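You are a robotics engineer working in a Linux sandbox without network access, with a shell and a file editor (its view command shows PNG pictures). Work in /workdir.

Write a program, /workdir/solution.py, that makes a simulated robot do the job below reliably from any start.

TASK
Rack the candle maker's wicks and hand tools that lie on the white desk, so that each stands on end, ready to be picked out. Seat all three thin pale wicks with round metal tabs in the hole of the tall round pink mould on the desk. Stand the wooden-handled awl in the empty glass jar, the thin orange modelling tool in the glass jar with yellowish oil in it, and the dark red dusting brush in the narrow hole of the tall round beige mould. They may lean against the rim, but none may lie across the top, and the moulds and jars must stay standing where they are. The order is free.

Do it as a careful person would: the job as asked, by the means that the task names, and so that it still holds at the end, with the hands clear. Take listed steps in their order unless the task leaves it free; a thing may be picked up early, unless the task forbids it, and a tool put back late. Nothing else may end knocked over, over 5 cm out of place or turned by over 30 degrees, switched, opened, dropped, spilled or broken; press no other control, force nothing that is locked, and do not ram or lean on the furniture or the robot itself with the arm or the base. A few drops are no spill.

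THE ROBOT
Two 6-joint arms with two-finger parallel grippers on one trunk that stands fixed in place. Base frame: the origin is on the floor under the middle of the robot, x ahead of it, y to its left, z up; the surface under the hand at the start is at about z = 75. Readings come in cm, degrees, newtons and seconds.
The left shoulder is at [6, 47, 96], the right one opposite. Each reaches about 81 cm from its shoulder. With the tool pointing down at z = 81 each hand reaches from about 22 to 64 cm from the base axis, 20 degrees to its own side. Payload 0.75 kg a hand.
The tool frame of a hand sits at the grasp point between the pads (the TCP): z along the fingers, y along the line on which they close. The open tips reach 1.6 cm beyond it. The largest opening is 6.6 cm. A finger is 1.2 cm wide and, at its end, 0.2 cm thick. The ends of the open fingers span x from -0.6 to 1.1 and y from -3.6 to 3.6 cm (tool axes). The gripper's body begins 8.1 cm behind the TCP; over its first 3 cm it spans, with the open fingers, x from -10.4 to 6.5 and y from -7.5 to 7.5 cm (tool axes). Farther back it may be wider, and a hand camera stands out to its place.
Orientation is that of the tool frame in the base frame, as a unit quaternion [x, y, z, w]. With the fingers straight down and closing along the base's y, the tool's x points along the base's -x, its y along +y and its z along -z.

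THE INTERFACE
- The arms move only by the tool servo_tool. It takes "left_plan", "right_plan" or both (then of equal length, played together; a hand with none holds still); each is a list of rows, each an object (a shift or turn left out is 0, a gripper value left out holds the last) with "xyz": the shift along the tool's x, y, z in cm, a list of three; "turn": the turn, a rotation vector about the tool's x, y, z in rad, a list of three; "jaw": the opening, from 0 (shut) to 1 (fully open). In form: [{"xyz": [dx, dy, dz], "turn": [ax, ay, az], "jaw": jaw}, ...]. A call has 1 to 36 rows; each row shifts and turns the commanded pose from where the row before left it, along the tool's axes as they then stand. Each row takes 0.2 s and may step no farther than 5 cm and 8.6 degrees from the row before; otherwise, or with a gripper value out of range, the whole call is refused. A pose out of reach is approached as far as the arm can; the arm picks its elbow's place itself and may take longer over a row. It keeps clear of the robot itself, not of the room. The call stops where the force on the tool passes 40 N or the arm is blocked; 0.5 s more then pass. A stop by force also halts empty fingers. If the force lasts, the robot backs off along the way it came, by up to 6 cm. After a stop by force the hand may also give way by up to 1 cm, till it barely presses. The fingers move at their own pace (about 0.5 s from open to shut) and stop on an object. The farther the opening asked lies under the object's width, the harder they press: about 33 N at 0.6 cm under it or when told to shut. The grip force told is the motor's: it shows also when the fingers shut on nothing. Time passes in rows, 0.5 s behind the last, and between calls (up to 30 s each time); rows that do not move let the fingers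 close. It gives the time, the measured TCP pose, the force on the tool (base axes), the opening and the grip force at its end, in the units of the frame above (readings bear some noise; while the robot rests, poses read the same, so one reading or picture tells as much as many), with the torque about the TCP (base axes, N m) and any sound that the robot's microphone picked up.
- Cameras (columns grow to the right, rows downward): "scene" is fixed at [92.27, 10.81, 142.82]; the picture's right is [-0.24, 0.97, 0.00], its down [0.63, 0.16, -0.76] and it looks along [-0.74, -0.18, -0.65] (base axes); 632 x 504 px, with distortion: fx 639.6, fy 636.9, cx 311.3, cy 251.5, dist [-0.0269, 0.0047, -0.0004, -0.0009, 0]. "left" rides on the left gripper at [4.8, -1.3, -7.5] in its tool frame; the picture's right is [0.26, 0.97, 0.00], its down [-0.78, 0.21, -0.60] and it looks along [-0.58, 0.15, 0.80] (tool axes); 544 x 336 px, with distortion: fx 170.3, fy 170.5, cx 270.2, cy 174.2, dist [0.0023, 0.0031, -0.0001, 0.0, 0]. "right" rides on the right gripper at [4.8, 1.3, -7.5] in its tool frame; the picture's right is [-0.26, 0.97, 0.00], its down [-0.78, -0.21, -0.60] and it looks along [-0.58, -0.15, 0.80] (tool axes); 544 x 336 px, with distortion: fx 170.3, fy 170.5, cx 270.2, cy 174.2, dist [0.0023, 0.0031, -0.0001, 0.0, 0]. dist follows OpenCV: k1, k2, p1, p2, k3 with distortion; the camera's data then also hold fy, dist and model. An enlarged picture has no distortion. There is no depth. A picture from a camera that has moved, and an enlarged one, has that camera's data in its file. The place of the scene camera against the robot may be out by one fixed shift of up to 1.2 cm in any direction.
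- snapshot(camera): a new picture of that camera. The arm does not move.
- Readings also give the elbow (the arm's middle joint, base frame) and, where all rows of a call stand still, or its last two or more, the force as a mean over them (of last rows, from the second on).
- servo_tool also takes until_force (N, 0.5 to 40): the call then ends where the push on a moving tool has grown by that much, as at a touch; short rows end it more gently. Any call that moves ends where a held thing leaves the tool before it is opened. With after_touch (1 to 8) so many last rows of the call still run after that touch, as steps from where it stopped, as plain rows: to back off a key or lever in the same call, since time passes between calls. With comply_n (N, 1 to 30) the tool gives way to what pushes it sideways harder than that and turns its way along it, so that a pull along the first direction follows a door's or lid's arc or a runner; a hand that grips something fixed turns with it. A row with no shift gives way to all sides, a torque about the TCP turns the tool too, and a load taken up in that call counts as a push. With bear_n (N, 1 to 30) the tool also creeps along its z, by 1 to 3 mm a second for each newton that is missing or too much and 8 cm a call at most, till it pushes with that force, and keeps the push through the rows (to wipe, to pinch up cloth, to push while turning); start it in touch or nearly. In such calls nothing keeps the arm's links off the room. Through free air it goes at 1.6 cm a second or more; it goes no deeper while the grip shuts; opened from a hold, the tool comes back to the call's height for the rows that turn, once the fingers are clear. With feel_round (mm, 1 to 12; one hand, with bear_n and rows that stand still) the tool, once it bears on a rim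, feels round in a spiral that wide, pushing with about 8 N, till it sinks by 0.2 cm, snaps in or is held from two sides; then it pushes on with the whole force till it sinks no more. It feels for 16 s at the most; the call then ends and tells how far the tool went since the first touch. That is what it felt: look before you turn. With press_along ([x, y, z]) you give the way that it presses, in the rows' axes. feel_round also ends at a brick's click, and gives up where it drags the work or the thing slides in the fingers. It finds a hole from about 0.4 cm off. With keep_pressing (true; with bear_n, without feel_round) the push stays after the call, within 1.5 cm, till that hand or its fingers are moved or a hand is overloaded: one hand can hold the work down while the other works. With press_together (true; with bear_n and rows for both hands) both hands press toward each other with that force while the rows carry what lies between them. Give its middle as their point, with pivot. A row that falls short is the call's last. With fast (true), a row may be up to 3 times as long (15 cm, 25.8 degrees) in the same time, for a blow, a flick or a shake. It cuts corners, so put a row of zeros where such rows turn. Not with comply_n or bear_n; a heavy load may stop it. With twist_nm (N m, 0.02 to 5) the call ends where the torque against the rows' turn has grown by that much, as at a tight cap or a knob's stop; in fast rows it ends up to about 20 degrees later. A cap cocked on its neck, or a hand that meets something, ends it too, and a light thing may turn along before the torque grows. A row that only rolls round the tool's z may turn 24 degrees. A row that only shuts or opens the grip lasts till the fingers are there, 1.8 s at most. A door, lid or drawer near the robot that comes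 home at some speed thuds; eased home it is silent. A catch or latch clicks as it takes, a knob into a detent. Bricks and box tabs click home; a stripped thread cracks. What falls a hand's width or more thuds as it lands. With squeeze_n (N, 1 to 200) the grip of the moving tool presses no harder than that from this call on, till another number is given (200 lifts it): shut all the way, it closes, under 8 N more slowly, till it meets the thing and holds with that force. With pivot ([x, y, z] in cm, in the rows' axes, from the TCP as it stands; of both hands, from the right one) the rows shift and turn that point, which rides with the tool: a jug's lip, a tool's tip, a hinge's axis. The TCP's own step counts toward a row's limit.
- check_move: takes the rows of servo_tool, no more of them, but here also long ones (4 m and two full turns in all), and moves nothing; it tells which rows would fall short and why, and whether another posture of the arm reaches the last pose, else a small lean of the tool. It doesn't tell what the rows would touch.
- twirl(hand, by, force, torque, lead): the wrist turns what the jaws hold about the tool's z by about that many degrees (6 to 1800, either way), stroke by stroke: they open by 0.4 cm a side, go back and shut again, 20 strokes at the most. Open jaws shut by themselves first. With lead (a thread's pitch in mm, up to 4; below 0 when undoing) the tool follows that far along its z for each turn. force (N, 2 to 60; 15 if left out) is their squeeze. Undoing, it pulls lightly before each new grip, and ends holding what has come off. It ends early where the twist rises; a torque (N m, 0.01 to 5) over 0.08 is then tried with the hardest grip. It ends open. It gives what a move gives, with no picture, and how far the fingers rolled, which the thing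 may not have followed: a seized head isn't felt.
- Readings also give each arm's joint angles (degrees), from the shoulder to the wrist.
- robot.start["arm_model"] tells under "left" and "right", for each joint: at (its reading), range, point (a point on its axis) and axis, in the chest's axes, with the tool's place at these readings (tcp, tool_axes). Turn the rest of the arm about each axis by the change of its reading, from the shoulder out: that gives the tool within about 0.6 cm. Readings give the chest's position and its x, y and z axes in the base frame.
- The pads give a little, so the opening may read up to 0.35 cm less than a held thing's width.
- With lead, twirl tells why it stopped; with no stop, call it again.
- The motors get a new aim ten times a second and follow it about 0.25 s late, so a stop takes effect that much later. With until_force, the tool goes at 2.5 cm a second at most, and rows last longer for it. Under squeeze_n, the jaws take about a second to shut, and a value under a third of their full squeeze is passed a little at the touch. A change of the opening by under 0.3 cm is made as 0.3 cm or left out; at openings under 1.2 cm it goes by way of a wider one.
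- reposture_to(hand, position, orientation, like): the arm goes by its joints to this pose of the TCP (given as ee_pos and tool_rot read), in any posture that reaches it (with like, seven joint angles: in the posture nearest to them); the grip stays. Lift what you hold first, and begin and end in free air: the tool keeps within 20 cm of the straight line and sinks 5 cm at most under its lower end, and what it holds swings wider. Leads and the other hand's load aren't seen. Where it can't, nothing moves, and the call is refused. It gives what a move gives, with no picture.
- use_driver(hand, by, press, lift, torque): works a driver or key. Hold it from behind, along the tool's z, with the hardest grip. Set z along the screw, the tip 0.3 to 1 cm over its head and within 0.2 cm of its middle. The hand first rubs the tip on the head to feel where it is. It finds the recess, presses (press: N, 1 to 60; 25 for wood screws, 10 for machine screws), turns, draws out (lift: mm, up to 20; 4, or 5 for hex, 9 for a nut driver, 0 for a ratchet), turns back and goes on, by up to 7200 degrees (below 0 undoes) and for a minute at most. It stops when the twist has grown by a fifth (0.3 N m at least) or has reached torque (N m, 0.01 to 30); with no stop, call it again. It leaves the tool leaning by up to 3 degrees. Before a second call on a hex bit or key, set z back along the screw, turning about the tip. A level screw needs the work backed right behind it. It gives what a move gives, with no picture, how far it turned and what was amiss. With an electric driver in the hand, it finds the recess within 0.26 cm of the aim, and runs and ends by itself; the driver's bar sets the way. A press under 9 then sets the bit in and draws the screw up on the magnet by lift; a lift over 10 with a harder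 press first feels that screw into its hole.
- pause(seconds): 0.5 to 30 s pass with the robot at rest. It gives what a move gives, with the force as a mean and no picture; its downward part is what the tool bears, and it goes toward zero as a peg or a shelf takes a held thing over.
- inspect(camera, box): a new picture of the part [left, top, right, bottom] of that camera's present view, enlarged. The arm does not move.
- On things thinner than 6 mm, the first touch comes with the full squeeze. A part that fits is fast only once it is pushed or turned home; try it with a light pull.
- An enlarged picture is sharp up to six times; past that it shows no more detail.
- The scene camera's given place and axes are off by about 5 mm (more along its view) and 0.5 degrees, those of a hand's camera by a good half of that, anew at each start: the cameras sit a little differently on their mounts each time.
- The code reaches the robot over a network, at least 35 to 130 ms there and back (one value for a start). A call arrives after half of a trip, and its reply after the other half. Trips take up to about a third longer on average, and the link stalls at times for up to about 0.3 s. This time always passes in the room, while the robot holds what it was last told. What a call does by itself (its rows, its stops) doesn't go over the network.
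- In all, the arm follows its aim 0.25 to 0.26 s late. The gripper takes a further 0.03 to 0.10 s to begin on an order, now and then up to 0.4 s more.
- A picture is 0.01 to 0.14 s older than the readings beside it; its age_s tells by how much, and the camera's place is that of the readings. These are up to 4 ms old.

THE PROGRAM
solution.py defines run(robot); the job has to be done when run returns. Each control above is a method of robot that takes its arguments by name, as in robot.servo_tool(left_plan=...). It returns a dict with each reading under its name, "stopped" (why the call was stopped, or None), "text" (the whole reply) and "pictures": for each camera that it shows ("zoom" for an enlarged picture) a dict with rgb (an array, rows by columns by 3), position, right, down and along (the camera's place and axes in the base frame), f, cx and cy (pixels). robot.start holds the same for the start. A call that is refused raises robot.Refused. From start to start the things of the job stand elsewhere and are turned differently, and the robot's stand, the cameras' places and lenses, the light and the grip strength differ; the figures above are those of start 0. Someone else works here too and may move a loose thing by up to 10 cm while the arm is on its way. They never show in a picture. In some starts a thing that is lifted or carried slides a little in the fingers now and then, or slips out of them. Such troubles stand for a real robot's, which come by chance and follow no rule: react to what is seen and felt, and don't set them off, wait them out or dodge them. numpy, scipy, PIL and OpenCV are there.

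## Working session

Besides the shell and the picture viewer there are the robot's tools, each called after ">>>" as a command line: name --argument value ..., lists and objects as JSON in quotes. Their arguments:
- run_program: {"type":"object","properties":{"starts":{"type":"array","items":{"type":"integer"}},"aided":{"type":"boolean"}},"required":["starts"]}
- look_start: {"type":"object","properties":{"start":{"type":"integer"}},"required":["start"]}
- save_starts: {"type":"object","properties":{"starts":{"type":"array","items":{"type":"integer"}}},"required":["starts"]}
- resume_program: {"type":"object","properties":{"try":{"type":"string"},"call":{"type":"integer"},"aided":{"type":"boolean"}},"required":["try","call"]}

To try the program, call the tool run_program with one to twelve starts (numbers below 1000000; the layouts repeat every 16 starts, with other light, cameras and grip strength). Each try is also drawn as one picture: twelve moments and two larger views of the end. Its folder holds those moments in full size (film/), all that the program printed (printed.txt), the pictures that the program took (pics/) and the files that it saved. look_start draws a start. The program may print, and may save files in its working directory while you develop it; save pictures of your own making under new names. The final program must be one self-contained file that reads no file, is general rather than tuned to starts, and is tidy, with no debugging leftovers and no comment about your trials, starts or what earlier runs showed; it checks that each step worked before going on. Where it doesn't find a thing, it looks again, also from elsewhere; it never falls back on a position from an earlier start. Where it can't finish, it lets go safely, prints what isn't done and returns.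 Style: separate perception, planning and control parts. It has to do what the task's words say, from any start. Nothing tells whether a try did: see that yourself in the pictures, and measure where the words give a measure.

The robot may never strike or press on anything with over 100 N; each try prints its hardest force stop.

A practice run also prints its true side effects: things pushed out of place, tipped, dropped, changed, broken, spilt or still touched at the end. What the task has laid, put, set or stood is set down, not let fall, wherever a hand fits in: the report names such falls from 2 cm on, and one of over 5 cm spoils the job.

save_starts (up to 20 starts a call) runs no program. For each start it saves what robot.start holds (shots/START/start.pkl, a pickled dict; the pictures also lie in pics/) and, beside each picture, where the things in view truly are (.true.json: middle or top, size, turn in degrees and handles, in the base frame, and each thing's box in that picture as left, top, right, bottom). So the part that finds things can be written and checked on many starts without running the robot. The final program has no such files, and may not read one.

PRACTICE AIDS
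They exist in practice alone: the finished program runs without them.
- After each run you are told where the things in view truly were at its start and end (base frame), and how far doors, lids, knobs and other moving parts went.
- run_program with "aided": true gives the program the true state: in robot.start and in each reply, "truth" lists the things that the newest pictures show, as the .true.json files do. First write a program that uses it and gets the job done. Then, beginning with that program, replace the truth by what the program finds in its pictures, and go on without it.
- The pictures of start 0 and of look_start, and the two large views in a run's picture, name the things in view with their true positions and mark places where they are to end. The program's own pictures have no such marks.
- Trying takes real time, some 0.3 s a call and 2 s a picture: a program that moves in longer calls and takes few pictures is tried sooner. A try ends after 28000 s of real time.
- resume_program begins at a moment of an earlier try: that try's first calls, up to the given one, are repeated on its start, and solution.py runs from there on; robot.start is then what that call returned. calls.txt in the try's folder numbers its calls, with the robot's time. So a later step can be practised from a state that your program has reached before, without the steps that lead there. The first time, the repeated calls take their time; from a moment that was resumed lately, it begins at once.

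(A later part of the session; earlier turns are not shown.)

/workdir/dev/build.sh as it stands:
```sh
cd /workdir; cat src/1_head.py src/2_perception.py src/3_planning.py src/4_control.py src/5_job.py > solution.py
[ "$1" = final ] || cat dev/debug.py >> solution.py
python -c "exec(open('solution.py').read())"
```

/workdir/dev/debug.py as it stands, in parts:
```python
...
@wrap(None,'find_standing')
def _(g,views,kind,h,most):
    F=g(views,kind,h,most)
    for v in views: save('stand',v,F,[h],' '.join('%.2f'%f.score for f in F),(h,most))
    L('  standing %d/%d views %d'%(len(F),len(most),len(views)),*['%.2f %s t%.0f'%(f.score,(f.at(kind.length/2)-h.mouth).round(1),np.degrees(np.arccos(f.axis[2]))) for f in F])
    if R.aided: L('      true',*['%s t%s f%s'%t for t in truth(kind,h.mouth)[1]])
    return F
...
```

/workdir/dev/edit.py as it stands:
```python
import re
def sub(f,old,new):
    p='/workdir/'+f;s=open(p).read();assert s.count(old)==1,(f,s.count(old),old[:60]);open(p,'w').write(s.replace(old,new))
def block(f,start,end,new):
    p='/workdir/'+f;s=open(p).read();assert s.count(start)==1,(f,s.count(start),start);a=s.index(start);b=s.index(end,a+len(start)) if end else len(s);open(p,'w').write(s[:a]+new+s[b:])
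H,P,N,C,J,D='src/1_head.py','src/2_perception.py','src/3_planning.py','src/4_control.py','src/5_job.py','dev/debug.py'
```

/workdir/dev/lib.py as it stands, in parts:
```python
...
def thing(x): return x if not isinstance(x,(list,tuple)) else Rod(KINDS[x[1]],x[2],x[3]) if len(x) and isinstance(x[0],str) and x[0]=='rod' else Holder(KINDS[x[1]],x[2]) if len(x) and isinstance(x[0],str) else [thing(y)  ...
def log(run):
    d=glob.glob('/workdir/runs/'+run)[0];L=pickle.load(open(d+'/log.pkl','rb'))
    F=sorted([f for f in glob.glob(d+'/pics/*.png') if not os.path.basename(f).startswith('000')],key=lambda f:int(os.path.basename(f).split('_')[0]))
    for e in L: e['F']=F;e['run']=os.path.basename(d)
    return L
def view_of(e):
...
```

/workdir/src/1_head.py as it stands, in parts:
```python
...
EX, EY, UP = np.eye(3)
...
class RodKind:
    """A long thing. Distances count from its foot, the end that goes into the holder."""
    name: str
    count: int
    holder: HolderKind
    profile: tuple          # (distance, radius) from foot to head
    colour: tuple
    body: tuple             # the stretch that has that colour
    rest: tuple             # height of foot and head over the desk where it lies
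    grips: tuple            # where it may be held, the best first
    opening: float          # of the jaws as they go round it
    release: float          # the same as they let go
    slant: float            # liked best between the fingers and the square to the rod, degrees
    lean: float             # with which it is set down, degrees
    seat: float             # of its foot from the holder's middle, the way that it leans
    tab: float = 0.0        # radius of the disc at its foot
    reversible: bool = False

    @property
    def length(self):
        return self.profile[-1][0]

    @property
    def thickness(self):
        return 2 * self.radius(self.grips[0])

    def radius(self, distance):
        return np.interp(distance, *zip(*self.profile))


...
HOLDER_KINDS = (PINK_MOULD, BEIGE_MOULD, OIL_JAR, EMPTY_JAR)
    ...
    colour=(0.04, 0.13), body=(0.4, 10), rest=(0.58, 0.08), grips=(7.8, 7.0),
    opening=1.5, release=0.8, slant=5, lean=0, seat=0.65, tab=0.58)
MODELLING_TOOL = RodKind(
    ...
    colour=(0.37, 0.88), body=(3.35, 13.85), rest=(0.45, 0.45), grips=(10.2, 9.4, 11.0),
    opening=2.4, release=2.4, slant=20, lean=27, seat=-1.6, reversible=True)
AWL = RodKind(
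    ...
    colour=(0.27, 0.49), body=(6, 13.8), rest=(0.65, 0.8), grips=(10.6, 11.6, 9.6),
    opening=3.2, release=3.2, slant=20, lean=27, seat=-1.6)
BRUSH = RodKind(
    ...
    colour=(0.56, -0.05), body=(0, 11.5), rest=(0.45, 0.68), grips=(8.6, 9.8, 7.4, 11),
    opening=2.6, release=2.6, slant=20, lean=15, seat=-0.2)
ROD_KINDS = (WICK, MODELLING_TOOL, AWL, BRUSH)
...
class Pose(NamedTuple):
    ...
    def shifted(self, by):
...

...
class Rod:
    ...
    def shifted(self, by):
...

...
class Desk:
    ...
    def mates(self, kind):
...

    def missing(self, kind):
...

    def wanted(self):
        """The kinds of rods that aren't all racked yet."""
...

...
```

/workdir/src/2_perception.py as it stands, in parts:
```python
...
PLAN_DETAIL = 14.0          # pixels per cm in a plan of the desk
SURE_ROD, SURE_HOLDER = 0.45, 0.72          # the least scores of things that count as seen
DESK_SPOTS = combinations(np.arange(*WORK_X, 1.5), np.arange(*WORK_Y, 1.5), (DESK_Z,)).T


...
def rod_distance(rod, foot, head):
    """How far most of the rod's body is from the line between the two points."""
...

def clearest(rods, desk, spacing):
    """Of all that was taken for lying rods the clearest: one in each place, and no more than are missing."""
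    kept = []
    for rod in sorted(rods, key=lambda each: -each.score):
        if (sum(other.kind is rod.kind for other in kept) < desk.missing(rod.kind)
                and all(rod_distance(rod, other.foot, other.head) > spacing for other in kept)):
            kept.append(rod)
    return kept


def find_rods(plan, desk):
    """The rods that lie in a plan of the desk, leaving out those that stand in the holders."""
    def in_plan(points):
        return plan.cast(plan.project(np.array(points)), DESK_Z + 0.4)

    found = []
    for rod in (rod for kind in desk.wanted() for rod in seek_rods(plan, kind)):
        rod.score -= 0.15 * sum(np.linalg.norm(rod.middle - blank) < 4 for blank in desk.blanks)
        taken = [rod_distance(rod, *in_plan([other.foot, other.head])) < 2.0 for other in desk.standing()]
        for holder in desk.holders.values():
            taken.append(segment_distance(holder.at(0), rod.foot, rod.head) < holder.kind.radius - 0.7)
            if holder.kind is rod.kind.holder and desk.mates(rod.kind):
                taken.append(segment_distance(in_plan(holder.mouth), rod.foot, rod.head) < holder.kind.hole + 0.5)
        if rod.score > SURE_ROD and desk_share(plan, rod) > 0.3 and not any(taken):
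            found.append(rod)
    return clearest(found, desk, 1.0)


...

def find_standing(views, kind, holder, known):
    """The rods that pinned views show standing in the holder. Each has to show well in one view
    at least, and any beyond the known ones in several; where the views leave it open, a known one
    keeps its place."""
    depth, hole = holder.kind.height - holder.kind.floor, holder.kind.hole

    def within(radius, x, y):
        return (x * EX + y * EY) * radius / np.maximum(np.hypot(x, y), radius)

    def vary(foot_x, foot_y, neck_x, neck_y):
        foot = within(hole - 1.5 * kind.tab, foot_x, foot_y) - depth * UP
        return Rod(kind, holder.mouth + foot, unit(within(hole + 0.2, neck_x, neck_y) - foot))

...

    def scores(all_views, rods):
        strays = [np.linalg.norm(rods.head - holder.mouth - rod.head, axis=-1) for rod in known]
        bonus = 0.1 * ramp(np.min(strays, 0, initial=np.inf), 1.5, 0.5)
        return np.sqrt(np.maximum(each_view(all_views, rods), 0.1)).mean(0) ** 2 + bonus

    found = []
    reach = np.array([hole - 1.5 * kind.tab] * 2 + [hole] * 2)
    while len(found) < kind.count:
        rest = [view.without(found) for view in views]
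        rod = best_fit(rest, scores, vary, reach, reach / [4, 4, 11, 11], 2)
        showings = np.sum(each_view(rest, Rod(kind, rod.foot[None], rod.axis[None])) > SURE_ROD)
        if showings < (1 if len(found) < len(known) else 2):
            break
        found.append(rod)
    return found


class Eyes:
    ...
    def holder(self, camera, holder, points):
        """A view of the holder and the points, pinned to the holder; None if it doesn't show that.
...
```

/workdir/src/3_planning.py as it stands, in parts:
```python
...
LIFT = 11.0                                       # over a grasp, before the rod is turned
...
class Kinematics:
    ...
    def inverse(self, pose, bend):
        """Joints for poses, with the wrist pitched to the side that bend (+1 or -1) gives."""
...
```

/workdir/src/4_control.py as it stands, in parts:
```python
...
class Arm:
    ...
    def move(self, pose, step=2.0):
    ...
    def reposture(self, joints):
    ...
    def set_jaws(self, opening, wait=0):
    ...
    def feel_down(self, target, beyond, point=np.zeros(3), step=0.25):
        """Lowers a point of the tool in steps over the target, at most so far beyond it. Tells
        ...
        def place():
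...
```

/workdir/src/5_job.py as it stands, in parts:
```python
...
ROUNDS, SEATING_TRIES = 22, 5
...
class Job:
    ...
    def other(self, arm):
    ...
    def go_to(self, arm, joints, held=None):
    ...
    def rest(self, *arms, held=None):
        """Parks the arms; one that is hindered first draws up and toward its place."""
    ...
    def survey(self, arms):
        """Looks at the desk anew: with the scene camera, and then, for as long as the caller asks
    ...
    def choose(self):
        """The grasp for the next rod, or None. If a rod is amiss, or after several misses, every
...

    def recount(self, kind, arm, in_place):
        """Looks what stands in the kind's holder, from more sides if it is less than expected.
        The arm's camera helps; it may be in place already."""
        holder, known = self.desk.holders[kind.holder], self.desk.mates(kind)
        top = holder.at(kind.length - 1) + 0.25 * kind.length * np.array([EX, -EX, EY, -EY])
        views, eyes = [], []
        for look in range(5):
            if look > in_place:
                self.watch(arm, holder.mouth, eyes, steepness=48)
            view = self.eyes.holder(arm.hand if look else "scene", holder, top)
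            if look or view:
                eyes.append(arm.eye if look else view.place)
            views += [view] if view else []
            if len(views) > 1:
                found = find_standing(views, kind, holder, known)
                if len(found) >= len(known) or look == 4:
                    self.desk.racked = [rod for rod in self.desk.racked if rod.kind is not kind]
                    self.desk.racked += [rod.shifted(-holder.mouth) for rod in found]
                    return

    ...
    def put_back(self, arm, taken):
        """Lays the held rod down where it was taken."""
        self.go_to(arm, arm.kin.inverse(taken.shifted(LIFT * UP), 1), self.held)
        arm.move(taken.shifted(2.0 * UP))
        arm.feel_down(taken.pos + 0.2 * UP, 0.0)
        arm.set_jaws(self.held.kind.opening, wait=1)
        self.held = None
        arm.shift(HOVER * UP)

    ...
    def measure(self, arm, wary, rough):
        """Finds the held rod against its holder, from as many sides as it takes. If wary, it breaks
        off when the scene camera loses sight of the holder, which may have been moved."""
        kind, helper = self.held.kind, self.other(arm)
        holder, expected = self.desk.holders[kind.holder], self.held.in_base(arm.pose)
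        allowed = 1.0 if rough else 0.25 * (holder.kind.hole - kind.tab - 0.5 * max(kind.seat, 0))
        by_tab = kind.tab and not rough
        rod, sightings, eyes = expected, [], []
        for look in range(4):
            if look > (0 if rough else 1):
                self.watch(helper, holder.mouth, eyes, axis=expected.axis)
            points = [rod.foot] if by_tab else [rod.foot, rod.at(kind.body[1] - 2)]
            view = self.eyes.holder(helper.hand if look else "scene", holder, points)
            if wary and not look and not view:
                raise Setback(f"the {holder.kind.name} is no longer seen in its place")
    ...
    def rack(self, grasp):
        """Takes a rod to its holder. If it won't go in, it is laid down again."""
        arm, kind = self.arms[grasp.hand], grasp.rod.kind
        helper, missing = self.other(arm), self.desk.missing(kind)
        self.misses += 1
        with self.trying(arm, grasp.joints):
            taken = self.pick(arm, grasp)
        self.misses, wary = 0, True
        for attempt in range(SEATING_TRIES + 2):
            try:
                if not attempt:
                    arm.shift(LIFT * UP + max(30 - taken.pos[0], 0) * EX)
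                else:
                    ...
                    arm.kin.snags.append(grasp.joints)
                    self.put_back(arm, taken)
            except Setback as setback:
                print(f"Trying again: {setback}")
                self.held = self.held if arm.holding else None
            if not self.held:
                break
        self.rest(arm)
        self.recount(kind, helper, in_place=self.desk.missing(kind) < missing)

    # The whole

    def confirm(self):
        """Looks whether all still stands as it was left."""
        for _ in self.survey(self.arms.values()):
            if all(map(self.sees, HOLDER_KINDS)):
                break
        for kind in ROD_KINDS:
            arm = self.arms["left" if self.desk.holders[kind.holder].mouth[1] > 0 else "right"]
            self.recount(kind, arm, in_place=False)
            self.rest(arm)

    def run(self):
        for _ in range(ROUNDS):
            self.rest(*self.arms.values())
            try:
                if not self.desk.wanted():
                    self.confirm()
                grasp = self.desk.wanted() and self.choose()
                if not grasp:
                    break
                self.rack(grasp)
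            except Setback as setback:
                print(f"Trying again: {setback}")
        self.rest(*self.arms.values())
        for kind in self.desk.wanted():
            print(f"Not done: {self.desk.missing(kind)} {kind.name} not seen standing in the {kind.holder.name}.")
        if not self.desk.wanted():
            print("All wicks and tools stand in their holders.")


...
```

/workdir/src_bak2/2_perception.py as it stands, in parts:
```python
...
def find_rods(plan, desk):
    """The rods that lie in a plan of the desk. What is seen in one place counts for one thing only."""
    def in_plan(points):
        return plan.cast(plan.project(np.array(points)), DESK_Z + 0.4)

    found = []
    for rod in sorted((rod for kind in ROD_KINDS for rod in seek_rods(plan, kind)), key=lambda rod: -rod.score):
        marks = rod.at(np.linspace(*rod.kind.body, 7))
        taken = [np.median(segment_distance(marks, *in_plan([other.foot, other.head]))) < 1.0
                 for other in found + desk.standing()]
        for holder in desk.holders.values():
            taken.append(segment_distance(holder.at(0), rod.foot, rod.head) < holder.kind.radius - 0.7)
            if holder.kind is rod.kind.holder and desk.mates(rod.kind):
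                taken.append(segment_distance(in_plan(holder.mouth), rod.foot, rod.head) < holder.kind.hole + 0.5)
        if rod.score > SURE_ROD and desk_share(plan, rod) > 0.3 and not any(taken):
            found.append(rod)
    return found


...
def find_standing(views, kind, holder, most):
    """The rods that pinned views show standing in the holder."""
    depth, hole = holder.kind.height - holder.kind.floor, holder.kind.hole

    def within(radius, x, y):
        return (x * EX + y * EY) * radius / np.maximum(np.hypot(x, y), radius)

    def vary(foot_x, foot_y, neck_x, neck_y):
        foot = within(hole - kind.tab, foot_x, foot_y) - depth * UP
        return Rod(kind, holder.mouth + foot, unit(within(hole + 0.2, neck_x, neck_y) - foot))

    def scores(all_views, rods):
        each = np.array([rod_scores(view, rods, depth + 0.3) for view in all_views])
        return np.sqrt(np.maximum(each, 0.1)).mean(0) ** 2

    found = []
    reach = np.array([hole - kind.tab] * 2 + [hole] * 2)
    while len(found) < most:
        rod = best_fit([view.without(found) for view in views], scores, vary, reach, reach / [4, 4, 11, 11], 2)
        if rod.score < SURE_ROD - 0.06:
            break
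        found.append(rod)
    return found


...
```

```bash
cd /workdir && cat > tmp/e.py <<'EOF'
exec(open('/workdir/dev/edit.py').read())
sub(J,"        allowed = 1.0 if rough else 0.25 * (holder.kind.hole - kind.tab - 0.5 * max(kind.seat, 0))\n","        allowed = 1.0 if rough else kind.play\n")
sub(H,"    tab: float = 0.0 ","    play: float             # the doubt about its foot's place that the hole leaves room for\n    tab: float = 0.0 ")
sub(H,"seat=0.65, tab","seat=0.65, play=0.27, tab")
sub(H,"seat=-1.6, reversible","seat=-1.6, play=0.7, reversible")
sub(H,"lean=27, seat=-1.6)","lean=27, seat=-1.6, play=0.8)")
sub(H,"seat=-0.2)","seat=-0.2, play=0.35)")
sub(P,"SURE_ROD, SURE_HOLDER = 0.45, 0.72          # the least scores of things that count as seen\n",
"SURE_ROD, SURE_HOLDER = 0.45, 0.72          # the least scores of things that count as seen\nCLEAR_ROD = 0.7             # the same for a lying rod of a kind that was thought to be racked\n")
block(P,"def clearest(","def find_rods",'''def clearest(rods, desk, spacing):
    """Of all that was taken for lying rods the clearest: one in each place, and no more than there can be."""
    kept = []
    for rod in sorted(rods, key=lambda each: -each.score):
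        most = rod.kind.count if rod.score > CLEAR_ROD else desk.missing(rod.kind)
        if (sum(other.kind is rod.kind for other in kept) < most
                and all(rod_distance(rod, other.foot, other.head) > spacing for other in kept)):
            kept.append(rod)
    return kept


''')
sub(P,"for kind in desk.wanted() for rod in seek_rods","for kind in ROD_KINDS for rod in seek_rods")
block(P,"def find_standing(","    depth, hole =",'''def find_standing(views, kind, holder, known, most):
    """The rods, so many at most, that pinned views show standing in the holder. Any beyond the known
    ones has to show well in several; where the views leave it open, a known one keeps its place."""
''')
sub(P,"    while len(found) < kind.count:\n","    while len(found) < most:\n")
sub(P,"        if showings < (1 if len(found) < len(known) else 2):\n","        if showings < (1 if len(found) < len(known) and rod.score > SURE_ROD else 2):\n")
sub(J,'''    def recount(self, kind, arm, in_place):
        """Looks what stands in the kind's holder, from more sides if it is less than expected.
        The arm's camera helps; it may be in place already."""''','''    def recount(self, kind, most, arm, in_place=False):
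        """Looks how many of the kind, so many at most, stand in its holder: from more sides, if they
        are fewer than expected. The arm's camera helps; it may be in place already."""''')
sub(J,"find_standing(views, kind, holder, known)","find_standing(views, kind, holder, known, most)")
sub(J,"        helper, missing = self.other(arm), self.desk.missing(kind)\n","        helper, racked = self.other(arm), len(self.desk.mates(kind))\n")
sub(J,"        self.recount(kind, helper, in_place=self.desk.missing(kind) < missing)\n","        self.recount(kind, racked + 1, helper, in_place=len(self.desk.mates(kind)) > racked)\n")
block(J,"    def confirm(self):","        self.rest(*self.arms.values())\n        for kind in self.desk.wanted():",'''    def confirm(self):
        """Looks anew at all that stands in the holders."""
        for _ in self.survey(self.arms.values()):
            if all(map(self.sees, HOLDER_KINDS)):
                break
        for kind in ROD_KINDS:
            if kind.holder in self.desk.holders:
                arm = self.arms["left" if self.desk.holders[kind.holder].mouth[1] > 0 else "right"]
                self.recount(kind, kind.count - sum(rod.kind is kind for rod in self.desk.lying), arm)
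                self.rest(arm)

    def run(self):
        confirmed = False
        for _ in range(ROUNDS):
            self.rest(*self.arms.values())
            try:
                grasp = self.desk.wanted() and self.choose()
                if grasp:
                    confirmed = False
                    self.rack(grasp)
                elif confirmed:
                    break
                else:
                    self.confirm()
                    confirmed = True
            except Setback as setback:
                print(f"Trying again: {setback}")
''')
sub(D,'''def _(g,views,kind,h,most):
    F=g(views,kind,h,most)''','''def _(g,views,kind,h,most,cap):
    F=g(views,kind,h,most,cap)''')
EOF
python tmp/e.py; cat > dev/t_stand.py <<'EOF'
from lib import *
ims=[]
for run in sorted(glob.glob('/workdir/runs/'+sys.argv[1])):
    L=[e for e in log(os.path.basename(run)) if e['tag']=='stand'];o=[]
    for c,G in itertools.groupby(L,key=lambda e:e['c']):
        G=list(G);h,known=thing(G[0]['args']);kind=next(k for k in ROD_KINDS if k.holder is h.kind);V=[view_of(e) for e in G]
        F=find_standing(V,kind,h,known,kind.count)
        o.append('%s%d/%d%s'%(kind.name[0],len(F),len(known),'!' if len(F)!=len(known) else '')+'('+' '.join('%.2f'%f.score for f in F)+')')
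    print(os.path.basename(run),*o,flush=True)
EOF
cd dev; time python t_stand.py '020_start*'
```

```text
020_start10 w1/1(0.70) w2/2(0.86 0.70) w2/3!(0.66 0.61) m1/1(0.92) a1/1(0.99) b1/1(0.94) w2/3!(0.83 0.64) m1/1(1.02) a1/1(1.09) b1/1(1.00)
020_start11 w1/1(1.03) w2/2(1.03 0.70) w3/3(0.99 0.88 0.69) m1/1(0.87) a1/1(1.02) b1/1(0.90) w3/3(1.07 1.06 0.74) m1/1(0.94) a1/1(1.10) b1/1(0.86)
020_start13 w1/1(0.91) w2/2(0.92 0.80) w3/3(0.93 0.82 0.72) m1/1(0.84) a1/1(0.93) b1/1(0.91) w3/3(0.84 0.57 0.46) m1/1(0.98) a1/1(1.02) b1/1(0.79)
020_start14 w1/1(0.70) w2/2(1.01 0.72) m1/1(0.94) a1/1(0.99) b1/1(0.94) w2/3!(0.98 0.88) m1/1(0.89) a1/1(1.10) b1/1(0.99)
020_start2 w1/1(1.10) w2/2(0.81 0.81) m0/0() a1/1(1.00) b1/1(0.94)
020_start4 w1/1(1.02) w2/2(1.10 0.69) w3/3(0.95 0.87 0.70) m1/1(0.88) a1/1(1.00) b1/1(0.91) w3/3(1.08 0.92 0.82) m1/1(0.94) a1/1(1.10) b1/1(0.51)
020_start5 w1/1(0.99) w2/2(1.00 0.87) m1/1(0.89) a1/1(1.00) b1/1(0.93) w3/3(1.03 0.93 0.77) w3/3(1.07 1.04 0.75) m1/1(0.99) a1/1(1.09) b1/1(0.98)
020_start6 w1/1(0.92) w2/2(0.86 0.69) m1/1(0.88) a1/1(1.00) b1/1(0.91) w3/3(1.04 0.88 0.66) w3/3(0.99 0.88 0.96) m1/1(1.00) a1/1(1.09) b1/1(0.99)
020_start8 w1/1(1.05) w2/2(1.01 0.99) w3/3(0.97 0.84 0.84) m1/1(0.91) a0/1!() a0/1!() b1/1(0.89) w3/3(0.95 0.92 0.85) m1/1(0.97) a0/1!() b1/1(0.83)
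020_start9 w1/1(0.97) w2/2(0.96 0.96) w3/3(0.99 0.88 0.49) m1/1(0.87) a1/1(0.90) b1/1(0.88) w3/3(0.94 0.85 0.84) m1/1(1.03) a1/1(1.07) b1/1(0.77)
real	2m14.402s
user	4m15.859s
sys	0m10.742s
```

```bash
cd /workdir && cat > tmp/e.py <<'EOF'
exec(open('/workdir/dev/edit.py').read())
block(J,"        self.go_to(arm, arm.kin.inverse(taken.shifted(LIFT * UP), 1), self.held)","        arm.set_jaws(self.held.kind.opening, wait=1)",'''        over = arm.kin.inverse(taken.shifted(LIFT * UP), 1)
        try:
            self.go_to(arm, over, self.held)
        except Setback:
            arm.reposture(over)
        with contextlib.suppress(Setback):      # if it meets something early, it rests on that
            arm.move(taken.shifted(2.0 * UP))
            arm.feel_down(taken.pos + 0.2 * UP, 0.0)
''')
EOF
python tmp/e.py; sh dev/build.sh
```

```text
(no output)
```

>>> run_program --starts '[32,17,19,23,28,31,18,24,30,26]' --aided true

```text
start 32: the program ran to its end; ended at 652 s after 1030 calls; force stops 0; side effects: none; picture: runs/024_start32/film.png
truly, at the start (base frame, cm): tabbed wick middle [27.0, 20.0, 75.3], turned -90.0 degrees; tall pink tulip mould middle [41.8, 21.4, 78.0], turned -148.0 degrees; tabbed wick middle [37.0, 12.0, 75.4], turned -90.0 degrees; tabbed wick middle [27.0, 28.0, 75.3], turned -90.0 degrees; wooden awl middle [24.3, 5.0, 75.7], turned -96.0 degrees; empty candle jar middle [50.3, -5.6, 78.4], turned -169.0 degrees; orange modelling tool middle [34.2, -11.8, 75.5], turned -89.0 degrees; empty candle jar middle [49.4, 7.4, 78.4], turned -178.0 degrees; dusting brush middle [24.8, -21.8, 75.6], turned -86.0 degrees; tall rosebud mould middle [46.7, -23.8, 78.0], turned 87.0 degrees; warming plate cord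 middle [59.9, -24.0, 75.7]
truly, at the end (base frame, cm): tabbed wick middle [40.9, 21.0, 82.0], turned 35.0 degrees; tall pink tulip mould middle [41.7, 21.5, 78.0], turned -149.0 degrees; tabbed wick middle [41.8, 22.6, 82.0], turned -126.0 degrees; tabbed wick middle [42.3, 21.1, 82.0], turned 34.0 degrees; wooden awl middle [51.3, -4.5, 81.2], turned -125.0 degrees; empty candle jar middle [50.3, -5.6, 78.4], turned -169.0 degrees; orange modelling tool middle [48.8, 9.9, 82.4], turned -73.0 degrees; empty candle jar middle [49.4, 7.3, 78.4], turned -179.0 degrees; dusting brush middle [42.3, -23.5, 84.8], turned 175.0 degrees; tall rosebud mould middle [46.7, -23.8, 78.0], turned 87.0 degrees; small weighing cup middle [16.5, 67.5, 77.3], turned -90.0 degrees
truly, parts that move: fan button slides from 0 (shut) to 2 (open) mm: -0 at the start, -0 to -0 on the way, -0 at the end; fan rotor turns from 0 (shut) to 360 (open) degrees: 0 at the start, 0 to 0 on the way, 0 at the end; wick case lid turns from 0 (shut) to 125 (open) degrees: -0 at the start, -0 to -0 on the way, -0 at the end; dial turns from 0 (shut) to 355 (open) degrees: 0 at the start, 0 to 0 on the way, 0 at the end; warming plate minus key slides from 0 (shut) to 2 (open) mm: -0 at the start, -0 to -0 on the way, -0 at the end; warming plate plus key slides from 0 (shut) to 2 (open) mm: -0 at the start, -0 to -0 on the way, -0 at the end; red warming plate switch turns from -10 (shut) to 10 (open) degrees: -10 at the start, -10 to -10 on the way, -10 at the end; sprung tweezer leaf turns from 0 (shut) to 6 (open) degrees: -0 at the start, -0 to -0 on the way, -0 at the end
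Trying again: the jaws missed the wick
Trying again: the right arm can't go that way
Trying again: the jaws missed the wick
Trying again: the jaws missed the wick
Trying again: the jaws missed the wick
Trying again: the jaws missed the wick
All wicks and tools stand in their holders.

start 17: the program ran to its end; ended at 480 s after 579 calls; force stops 0; side effects: none; picture: runs/024_start17/film.png
truly, at the start (base frame, cm): tabbed wick middle [27.0, 20.0, 75.3], turned -90.0 degrees; tall pink tulip mould middle [41.9, 21.0, 78.0], turned 91.0 degrees; tabbed wick middle [37.0, 12.0, 75.4], turned -90.0 degrees; tabbed wick middle [27.0, 28.0, 75.3], turned -90.0 degrees; wooden awl middle [31.7, 2.8, 75.7], turned -167.0 degrees; empty candle jar middle [47.0, 4.4, 78.4], turned 73.0 degrees; orange modelling tool middle [28.0, -10.8, 75.5], turned -57.0 degrees; empty candle jar middle [54.5, 15.9, 78.4], turned -12.0 degrees; dusting brush middle [29.8, -34.4, 75.6], turned -67.0 degrees; tall rosebud mould middle [40.1, -15.8, 78.0], turned -93.0 degrees; warming plate middle [68.8, 26.3, 80.4], turned -88.0 degrees; warming plate cord middle [59.9, -24.0, 75.7]
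truly, at the end (base frame, cm): tabbed wick middle [41.1, 21.2, 82.0], turned 52.0 degrees; tall pink tulip mould middle [41.9, 21.0, 78.0], turned 91.0 degrees; tabbed wick middle [43.1, 22.3, 82.0], turned 126.0 degrees; tabbed wick middle [42.4, 20.4, 82.0], turned 24.0 degrees; wooden awl middle [48.5, 4.7, 81.2], turned -175.0 degrees; empty candle jar middle [47.0, 4.4, 78.4], turned 73.0 degrees; orange modelling tool middle [56.6, 17.6, 82.4], turned -141.0 degrees; empty candle jar middle [54.5, 15.9, 78.4], turned -12.0 degrees; dusting brush middle [44.1, -15.7, 84.8], turned 2.0 degrees; tall rosebud mould middle [40.1, -15.8, 78.0], turned -93.0 degrees; small weighing cup middle [16.5, 67.5, 77.3], turned -90.0 degrees; warming plate cord middle [59.9, -24.0, 75.7]
truly, parts that move: fan button slides from 0 (shut) to 2 (open) mm: -0 at the start, -0 to -0 on the way, -0 at the end; fan rotor turns from 0 (shut) to 360 (open) degrees: 0 at the start, 0 to 0 on the way, 0 at the end; top drawer unit drawer slides from 0 (shut) to 535 (open) mm: 0 at the start, 0 to 0 on the way, 0 at the end; dial turns from 0 (shut) to 355 (open) degrees: 0 at the start, 0 to 0 on the way, 0 at the end
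All wicks and tools stand in their holders.

start 19: the program ran to its end; ended at 443 s after 563 calls; force stops 0; side effects: none; picture: runs/024_start19/film.png
truly, at the start (base frame, cm): tabbed wick middle [32.0, 20.0, 75.3], turned -90.0 degrees; tall pink tulip mould middle [49.6, 23.8, 78.0], turned 20.0 degrees; tabbed wick middle [42.0, 12.0, 75.4], turned -90.0 degrees; tabbed wick middle [32.0, 28.0, 75.3], turned -90.0 degrees; wooden awl middle [34.4, 4.4, 75.7], turned -176.0 degrees; empty candle jar middle [49.0, -1.0, 78.4], turned -90.0 degrees; orange modelling tool middle [36.4, -10.3, 75.5], turned -91.0 degrees; empty candle jar middle [57.8, 3.8, 78.4], turned -157.0 degrees; dusting brush middle [43.0, -32.0, 75.6], turned -145.0 degrees; tall rosebud mould middle [44.9, -12.8, 78.0], turned 7.0 degrees
truly, at the end (base frame, cm): tabbed wick middle [49.1, 23.4, 82.0], turned 111.0 degrees; tall pink tulip mould middle [49.6, 23.8, 78.0], turned 20.0 degrees; tabbed wick middle [48.8, 25.4, 82.0], turned -144.0 degrees; tabbed wick middle [50.3, 23.9, 82.0], turned 123.0 degrees; wooden awl middle [50.5, -1.2, 81.2], turned 170.0 degrees; empty candle jar middle [49.0, -1.0, 78.4], turned -90.0 degrees; orange modelling tool middle [56.7, 6.3, 82.5], turned -75.0 degrees; empty candle jar middle [57.8, 3.8, 78.4], turned -157.0 degrees; dusting brush middle [48.5, -11.2, 84.9], turned 27.0 degrees; tall rosebud mould middle [44.9, -12.8, 78.0], turned 7.0 degrees; small weighing cup middle [21.5, 67.5, 77.3], turned -90.0 degrees
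truly, parts that move: fan button slides from 0 (shut) to 2 (open) mm: -0 at the start, -0 to -0 on the way, -0 at the end; fan rotor turns from 0 (shut) to 360 (open) degrees: 0 at the start, 0 to 0 on the way, 0 at the end; dial turns from 0 (shut) to 355 (open) degrees: 0 at the start, 0 to 0 on the way, 0 at the end
All wicks and tools stand in their holders.

start 23: the program ran to its end; ended at 554 s after 647 calls; force stops 0; side effects: none; picture: runs/024_start23/film.png
truly, at the start (base frame, cm): tabbed wick middle [27.0, 25.0, 75.3], turned -90.0 degrees; tall pink tulip mould middle [42.8, 28.1, 78.0], turned -115.0 degrees; tabbed wick middle [37.0, 17.0, 75.4], turned -90.0 degrees; tabbed wick middle [27.0, 33.0, 75.3], turned -90.0 degrees; wooden awl middle [24.6, -6.9, 75.7], turned -93.0 degrees; empty candle jar middle [44.0, 4.0, 78.4], turned -90.0 degrees; orange modelling tool middle [36.3, -10.9, 75.5], turned -85.0 degrees; empty candle jar middle [51.2, 13.6, 78.4], turned -160.0 degrees; dusting brush middle [41.4, -32.5, 75.6], turned -86.0 degrees; tall rosebud mould middle [47.6, -9.2, 78.0], turned -177.0 degrees; warming plate cord middle [59.9, -19.0, 75.7]
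truly, at the end (base frame, cm): tabbed wick middle [41.6, 26.8, 82.0], turned 141.0 degrees; tall pink tulip mould middle [42.8, 28.1, 78.0], turned -115.0 degrees; tabbed wick middle [42.6, 28.7, 82.0], turned -101.0 degrees; tabbed wick middle [43.5, 27.7, 82.0], turned 154.0 degrees; wooden awl middle [44.9, 5.2, 81.2], turned -120.0 degrees; empty candle jar middle [44.0, 4.0, 78.4], turned -90.0 degrees; orange modelling tool middle [52.1, 16.2, 82.4], turned -112.0 degrees; empty candle jar middle [51.2, 13.6, 78.4], turned -160.0 degrees; dusting brush middle [43.7, -9.3, 84.8], turned 180.0 degrees; tall rosebud mould middle [47.6, -9.2, 78.0], turned -177.0 degrees; warming plate cord middle [59.9, -19.0, 75.7]
truly, parts that move: fan rotor turns from 0 (shut) to 360 (open) degrees: 0 at the start, 0 to 0 on the way, 0 at the end; fan button slides from 0 (shut) to 2 (open) mm: -0 at the start, -0 to -0 on the way, -0 at the end; dial turns from 0 (shut) to 355 (open) degrees: 0 at the start, 0 to 0 on the way, 0 at the end; top drawer unit drawer slides from 0 (shut) to 535 (open) mm: 0 at the start, 0 to 0 on the way, 0 at the end; middle drawer unit drawer slides from 0 (shut) to 535 (open) mm: 0 at the start, 0 to 0 on the way, 0 at the end; wick case lid turns from 0 (shut) to 125 (open) degrees: -0 at the start, -0 to -0 on the way, -0 at the end
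Trying again: the wick can't be made out over the pink mould
All wicks and tools stand in their holders.

start 28: the program ran to its end; ended at 424 s after 562 calls; force stops 0; side effects: none; picture: runs/024_start28/film.png
truly, at the start (base frame, cm): tabbed wick middle [27.0, 20.0, 75.3], turned -90.0 degrees; tall pink tulip mould middle [43.8, 21.1, 78.0], turned 163.0 degrees; tabbed wick middle [37.0, 12.0, 75.4], turned -90.0 degrees; tabbed wick middle [27.0, 28.0, 75.3], turned -90.0 degrees; wooden awl middle [35.7, 20.9, 75.7], turned 99.0 degrees; empty candle jar middle [49.4, -3.7, 78.4], turned 95.0 degrees; orange modelling tool middle [31.0, -3.8, 75.5], turned -147.0 degrees; empty candle jar middle [53.2, 16.9, 78.4], turned -174.0 degrees; dusting brush middle [39.5, -25.5, 75.6], turned 1.0 degrees; tall rosebud mould middle [43.7, -16.6, 78.0], turned 86.0 degrees; warming plate middle [68.8, 26.3, 80.4], turned -88.0 degrees; warming plate cord middle [59.9, -24.0, 75.7]; fan button middle [70.4, 4.1, 77.9], slid to -0.0 (shut 0.0, open 0.2); grey petal veiner middle [70.4, 48.5, 76.4], turned -83.0 degrees
truly, at the end (base frame, cm): tabbed wick middle [43.1, 22.8, 82.0], turned 47.0 degrees; tall pink tulip mould middle [43.8, 21.1, 78.0], turned 163.0 degrees; tabbed wick middle [44.5, 20.7, 82.0], turned 152.0 degrees; tabbed wick middle [43.2, 21.0, 82.0], turned 45.0 degrees; wooden awl middle [50.6, -2.8, 81.2], turned -131.0 degrees; empty candle jar middle [49.4, -3.7, 78.4], turned 95.0 degrees; orange modelling tool middle [55.6, 18.2, 82.4], turned -149.0 degrees; empty candle jar middle [53.2, 16.9, 78.4], turned -174.0 degrees; dusting brush middle [40.3, -14.7, 84.8], turned 151.0 degrees; tall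 rosebud mould middle [43.7, -16.6, 78.0], turned 86.0 degrees; small weighing cup middle [16.5, 67.5, 77.3], turned -90.0 degrees
truly, parts that move: fan button slides from 0 (shut) to 2 (open) mm: -0 at the start, -0 to -0 on the way, -0 at the end; fan rotor turns from 0 (shut) to 360 (open) degrees: 0 at the start, 0 to 0 on the way, 0 at the end; wick case lid turns from 0 (shut) to 125 (open) degrees: -0 at the start, -0 to -0 on the way, -0 at the end; dial turns from 0 (shut) to 355 (open) degrees: 0 at the start, 0 to 0 on the way, 0 at the end
Trying again: the wick has turned in the fingers
All wicks and tools stand in their holders.

start 31: the program ran to its end; ended at 534 s after 633 calls; force stops 0; side effects: none; picture: runs/024_start31/film.png
truly, at the start (base frame, cm): tabbed wick middle [27.0, 20.0, 75.3], turned -90.0 degrees; tall pink tulip mould middle [49.0, 23.5, 78.0], turned 70.0 degrees; tabbed wick middle [37.0, 12.0, 75.4], turned -90.0 degrees; tabbed wick middle [27.0, 28.0, 75.3], turned -90.0 degrees; wooden awl middle [26.5, 2.6, 75.7], turned -98.0 degrees; empty candle jar middle [54.2, 1.9, 78.4], turned -90.0 degrees; orange modelling tool middle [44.8, -7.7, 75.5], turned -7.0 degrees; empty candle jar middle [54.3, 11.8, 78.4], turned -82.0 degrees; dusting brush middle [37.1, -35.9, 75.6], turned -70.0 degrees; tall rosebud mould middle [50.1, -15.1, 78.0], turned 106.0 degrees
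truly, at the end (base frame, cm): tabbed wick middle [49.8, 23.2, 82.0], turned 78.0 degrees; tall pink tulip mould middle [49.0, 23.5, 78.0], turned 70.0 degrees; tabbed wick middle [48.3, 23.1, 82.0], turned 134.0 degrees; tabbed wick middle [48.8, 25.3, 82.0], turned -2.0 degrees; wooden awl middle [52.7, 1.8, 81.2], turned -7.0 degrees; empty candle jar middle [54.2, 1.9, 78.4], turned -90.0 degrees; orange modelling tool middle [51.6, 11.2, 82.5], turned 10.0 degrees; empty candle jar middle [54.3, 11.8, 78.4], turned -82.0 degrees; dusting brush middle [47.3, -12.4, 84.9], turned 132.0 degrees; tall rosebud mould middle [50.1, -15.1, 78.0], turned 106.0 degrees; small weighing cup middle [16.5, 67.5, 77.3], turned -90.0 degrees
truly, parts that move: fan button slides from 0 (shut) to 2 (open) mm: -0 at the start, -0 to -0 on the way, -0 at the end; fan rotor turns from 0 (shut) to 360 (open) degrees: 0 at the start, 0 to 0 on the way, 0 at the end; sprung tweezer leaf turns from 0 (shut) to 6 (open) degrees: -0 at the start, -0 to -0 on the way, -0 at the end; dial turns from 0 (shut) to 355 (open) degrees: 0 at the start, 0 to 0 on the way, 0 at the end; wick case lid turns from 0 (shut) to 125 (open) degrees: -0 at the start, -0 to -0 on the way, -0 at the end
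Trying again: the wick is not where it was seen
Trying again: the wick is not where it was seen
Trying again: the modelling tool is not where it was seen
Trying again: the brush is not where it was seen
All wicks and tools stand in their holders.

start 18: the program ran to its end; ended at 483 s after 606 calls; force stops 0; side effects: none; picture: runs/024_start18/film.png
truly, at the start (base frame, cm): tabbed wick middle [27.0, 20.0, 75.3], turned -90.0 degrees; tall pink tulip mould middle [52.3, 21.1, 78.0], turned 78.0 degrees; tabbed wick middle [37.0, 12.0, 75.4], turned -90.0 degrees; tabbed wick middle [27.0, 28.0, 75.3], turned -90.0 degrees; wooden awl middle [32.1, 3.8, 75.7], turned 134.0 degrees; empty candle jar middle [44.0, -1.0, 78.4], turned -90.0 degrees; orange modelling tool middle [44.2, -7.6, 75.5], turned -6.0 degrees; empty candle jar middle [54.2, 8.1, 78.4], turned -179.0 degrees; dusting brush middle [36.0, -34.2, 75.6], turned -111.0 degrees; tall rosebud mould middle [44.9, -20.0, 78.0], turned 107.0 degrees; warming plate middle [68.8, 26.3, 80.4], turned -88.0 degrees; warming plate cord middle [59.9, -24.0, 75.7]; fan button middle [70.4, 4.1, 77.9], slid to -0.0 (shut 0.0, open 0.2); blue hand fan middle [72.5, 4.7, 76.8], turned -74.0 degrees
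truly, at the end (base frame, cm): tabbed wick middle [53.0, 21.0, 82.0], turned 160.0 degrees; tall pink tulip mould middle [52.3, 21.1, 78.0], turned 78.0 degrees; tabbed wick middle [51.4, 22.7, 82.0], turned -173.0 degrees; tabbed wick middle [51.6, 20.8, 82.0], turned 88.0 degrees; wooden awl middle [45.5, -0.8, 81.2], turned 174.0 degrees; empty candle jar middle [44.0, -1.0, 78.4], turned -90.0 degrees; orange modelling tool middle [51.5, 7.9, 82.4], turned 1.0 degrees; empty candle jar middle [54.2, 8.1, 78.4], turned -179.0 degrees; dusting brush middle [48.9, -19.0, 84.8], turned 13.0 degrees; tall rosebud mould middle [44.9, -20.0, 78.0], turned 107.0 degrees; small weighing cup middle [16.5, 67.5, 77.3], turned -90.0 degrees
truly, parts that move: fan button slides from 0 (shut) to 2 (open) mm: -0 at the start, -0 to -0 on the way, -0 at the end; fan rotor turns from 0 (shut) to 360 (open) degrees: 0 at the start, 0 to 0 on the way, 0 at the end; dial turns from 0 (shut) to 355 (open) degrees: 0 at the start, 0 to 0 on the way, 0 at the end; top drawer unit drawer slides from 0 (shut) to 535 (open) mm: 0 at the start, 0 to 0 on the way, 0 at the end; middle drawer unit drawer slides from 0 (shut) to 535 (open) mm: 0 at the start, 0 to 0 on the way, 0 at the end; sprung tweezer leaf turns from 0 (shut) to 6 (open) degrees: -0 at the start, -0 to -0 on the way, -0 at the end
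Trying again: the wick is not where it was seen
Trying again: the jaws missed the wick
All wicks and tools stand in their holders.

start 24: the program ran to its end; ended at 460 s after 534 calls; force stops 0; side effects: none; picture: runs/024_start24/film.png
truly, at the start (base frame, cm): tabbed wick middle [27.0, 25.0, 75.3], turned -90.0 degrees; tall pink tulip mould middle [47.5, 27.8, 78.0], turned -65.0 degrees; tabbed wick middle [37.0, 17.0, 75.4], turned -90.0 degrees; tabbed wick middle [27.0, 33.0, 75.3], turned -90.0 degrees; wooden awl middle [29.5, 6.6, 75.7], turned 162.0 degrees; empty candle jar middle [44.0, 4.0, 78.4], turned -90.0 degrees; orange modelling tool middle [32.1, -8.1, 75.5], turned -104.0 degrees; empty candle jar middle [52.3, 17.2, 78.4], turned 82.0 degrees; dusting brush middle [26.4, -9.3, 75.6], turned 98.0 degrees; tall rosebud mould middle [48.2, -12.0, 78.0], turned -117.0 degrees; warming plate middle [68.8, 31.3, 80.4], turned -88.0 degrees; warming plate cord middle [59.9, -19.0, 75.7]
truly, at the end (base frame, cm): tabbed wick middle [46.8, 27.1, 82.0], turned -167.0 degrees; tall pink tulip mould middle [47.5, 27.8, 78.0], turned -65.0 degrees; tabbed wick middle [48.1, 27.4, 82.0], turned 67.0 degrees; tabbed wick middle [47.5, 28.8, 82.0], turned -166.0 degrees; wooden awl middle [44.4, 5.4, 81.2], turned -95.0 degrees; empty candle jar middle [44.0, 4.0, 78.4], turned -90.0 degrees; orange modelling tool middle [53.3, 19.7, 82.4], turned -117.0 degrees; empty candle jar middle [52.3, 17.2, 78.4], turned 82.0 degrees; dusting brush middle [50.2, -15.5, 84.8], turned -60.0 degrees; tall rosebud mould middle [48.2, -12.0, 78.0], turned -117.0 degrees
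truly, parts that move: fan rotor turns from 0 (shut) to 360 (open) degrees: 0 at the start, 0 to 0 on the way, 0 at the end; fan button slides from 0 (shut) to 2 (open) mm: -0 at the start, -0 to -0 on the way, -0 at the end; dial turns from 0 (shut) to 355 (open) degrees: 0 at the start, 0 to 0 on the way, 0 at the end; wick case lid turns from 0 (shut) to 125 (open) degrees: -0 at the start, -0 to -0 on the way, -0 at the end
All wicks and tools stand in their holders.

start 30: the program ran to its end; ended at 460 s after 602 calls; force stops 0; side effects: none; picture: runs/024_start30/film.png
truly, at the start (base frame, cm): tabbed wick middle [32.0, 20.0, 75.3], turned -90.0 degrees; tall pink tulip mould middle [52.8, 23.4, 78.0], turned 14.0 degrees; tabbed wick middle [42.0, 12.0, 75.4], turned -90.0 degrees; tabbed wick middle [32.0, 28.0, 75.3], turned -90.0 degrees; wooden awl middle [31.6, 9.7, 75.7], turned 72.0 degrees; empty candle jar middle [49.0, -4.4, 78.4], turned 74.0 degrees; orange modelling tool middle [36.3, -5.4, 75.5], turned -147.0 degrees; empty candle jar middle [56.7, 8.9, 78.4], turned -75.0 degrees; dusting brush middle [32.8, -22.5, 75.6], turned 38.0 degrees; tall rosebud mould middle [54.4, -15.4, 78.0], turned 87.0 degrees; warming plate middle [73.8, 26.3, 80.4], turned -88.0 degrees
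truly, at the end (base frame, cm): tabbed wick middle [52.5, 23.1, 82.0], turned 39.0 degrees; tall pink tulip mould middle [52.8, 23.4, 78.0], turned 14.0 degrees; tabbed wick middle [52.7, 24.6, 82.0], turned -174.0 degrees; tabbed wick middle [53.7, 23.5, 82.0], turned 163.0 degrees; wooden awl middle [50.5, -4.1, 81.2], turned -162.0 degrees; empty candle jar middle [49.0, -4.4, 78.4], turned 74.0 degrees; orange modelling tool middle [57.9, 11.3, 82.5], turned -119.0 degrees; empty candle jar middle [56.7, 8.9, 78.4], turned -75.0 degrees; dusting brush middle [50.5, -15.5, 84.8], turned 179.0 degrees; tall rosebud mould middle [54.4, -15.4, 78.0], turned 87.0 degrees; small weighing cup middle [21.5, 67.5, 77.3], turned -90.0 degrees
truly, parts that move: fan button slides from 0 (shut) to 2 (open) mm: -0 at the start, -0 to -0 on the way, -0 at the end; fan rotor turns from 0 (shut) to 360 (open) degrees: 0 at the start, 0 to 0 on the way, 0 at the end; dial turns from 0 (shut) to 355 (open) degrees: 0 at the start, 0 to 0 on the way, 0 at the end; top drawer unit drawer slides from 0 (shut) to 535 (open) mm: 0 at the start, 0 to 0 on the way, 0 at the end
Trying again: the jaws missed the wick
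All wicks and tools stand in their holders.

start 26: the program ran to its end; ended at 512 s after 579 calls; force stops 0; side effects: none; picture: runs/024_start26/film.png
truly, at the start (base frame, cm): tabbed wick middle [27.0, 20.0, 75.3], turned -90.0 degrees; tall pink tulip mould middle [54.2, 23.5, 78.0], turned 104.0 degrees; tabbed wick middle [37.0, 12.0, 75.4], turned -90.0 degrees; tabbed wick middle [27.0, 28.0, 75.3], turned -90.0 degrees; wooden awl middle [26.1, -8.1, 75.7], turned -96.0 degrees; empty candle jar middle [44.0, -1.0, 78.4], turned -90.0 degrees; orange modelling tool middle [35.0, -0.3, 75.5], turned 77.0 degrees; empty candle jar middle [51.5, 13.7, 78.4], turned -111.0 degrees; dusting brush middle [40.3, -37.2, 75.6], turned -8.0 degrees; tall rosebud mould middle [52.1, -11.3, 78.0], turned -21.0 degrees; warming plate cord middle [59.9, -24.0, 75.7]; warming plate middle [68.8, 26.3, 80.4], turned -88.0 degrees
truly, at the end (base frame, cm): tabbed wick middle [53.3, 23.4, 82.0], turned -108.0 degrees; tall pink tulip mould middle [54.2, 23.5, 78.0], turned 104.0 degrees; tabbed wick middle [54.6, 22.8, 82.0], turned -110.0 degrees; tabbed wick middle [54.6, 24.2, 82.0], turned 98.0 degrees; wooden awl middle [45.4, -1.8, 81.2], turned 131.0 degrees; empty candle jar middle [44.0, -1.0, 78.4], turned -90.0 degrees; orange modelling tool middle [52.5, 16.2, 82.4], turned 67.0 degrees; empty candle jar middle [51.5, 13.7, 78.4], turned -111.0 degrees; dusting brush middle [53.7, -14.9, 84.8], turned -69.0 degrees; tall rosebud mould middle [52.1, -11.3, 78.0], turned -21.0 degrees; warming plate cord middle [59.9, -24.0, 75.7]
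truly, parts that move: fan rotor turns from 0 (shut) to 360 (open) degrees: 0 at the start, 0 to 0 on the way, 0 at the end; fan button slides from 0 (shut) to 2 (open) mm: -0 at the start, -0 to -0 on the way, -0 at the end; dial turns from 0 (shut) to 355 (open) degrees: 0 at the start, 0 to 0 on the way, 0 at the end; wick case lid turns from 0 (shut) to 125 (open) degrees: -0 at the start, -0 to -0 on the way, -0 at the end; warming plate minus key slides from 0 (shut) to 2 (open) mm: -0 at the start, -0 to -0 on the way, -0 at the end; warming plate plus key slides from 0 (shut) to 2 (open) mm: -0 at the start, -0 to -0 on the way, -0 at the end; red warming plate switch turns from -10 (shut) to 10 (open) degrees: -10 at the start, -10 to -10 on the way, -10 at the end
Trying again: the wick can't be made out over the pink mould
All wicks and tools stand in their holders.
```

```bash
cd /workdir; for s in 32 18 30; do grep -B5 "Trying again: the jaws" runs/024_start$s/out.txt | grep -E "RACK|feel|jaws [0-9]" | cut -c1-130; done; echo; grep -h -A6 "RACK wick" runs/024_*/out.txt | grep -E "jaws 1" | awk '{print $NF}' | sort -n | uniq -c | tr '\n' ' '; echo;  grep -h -A6 "RACK wick" runs/020_*/out.txt | grep -E "jaws 1" | awk '{print $NF}' | sort -n | uniq -c | tr '\n' ' '
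```

```text
 145 c198   feel True [ 0.06 -0.01  0.34]
 147 c199   jaws 1.52 -> 0.0
 357 c510   feel True [-0.04  0.07  0.  ]
 358 c511   jaws 1.44 -> 0.0
 363 c528 RACK wick [39.77 17.09 75.32] 29.1 left [ 7.  1. 10. 16.] [-49.  38.  78.  17.  74.  -4.]
 379 c546   feel True [-0.01  0.16 -0.01]
 381 c547   jaws 1.44 -> 0.0
 386 c564 RACK wick [39.71 17.2  75.32] 32.5 left [ 7.  1. 10. 16.] [-49.  37.  79.  17.  74.  -3.]
 403 c582   feel True [-0.05  0.14  0.01]
 404 c583   jaws 1.48 -> 0.0
 480 c752   feel True [ 0.08 -0.09  0.32]
 481 c753   jaws 1.44 -> 0.0
 138 c185 RACK wick [37.3  11.82 75.32] 6.5 left [7.8 1.  5.  0. ] [-44.  37.  77.  -4.  70. -43.]
 156 c203   feel True [-0.12  0.11  0.18]
 157 c204   jaws 1.47 -> 0.0
 134 c185 RACK wick [42.45 12.1  75.32] 3.4 left [7.8 1.  5.  0. ] [-40.  45.  62.  -3.  76. -38.]
 152 c204   feel True [-0.07  0.07  0.23]
 153 c205   jaws 1.52 -> 0.0

      7 0.0       3 0.06      11 0.07       4 0.08       7 0.09       3 0.1       2 0.12 
      4 0.0       7 0.06       3 0.07      12 0.08       4 0.09       2 0.11 
```

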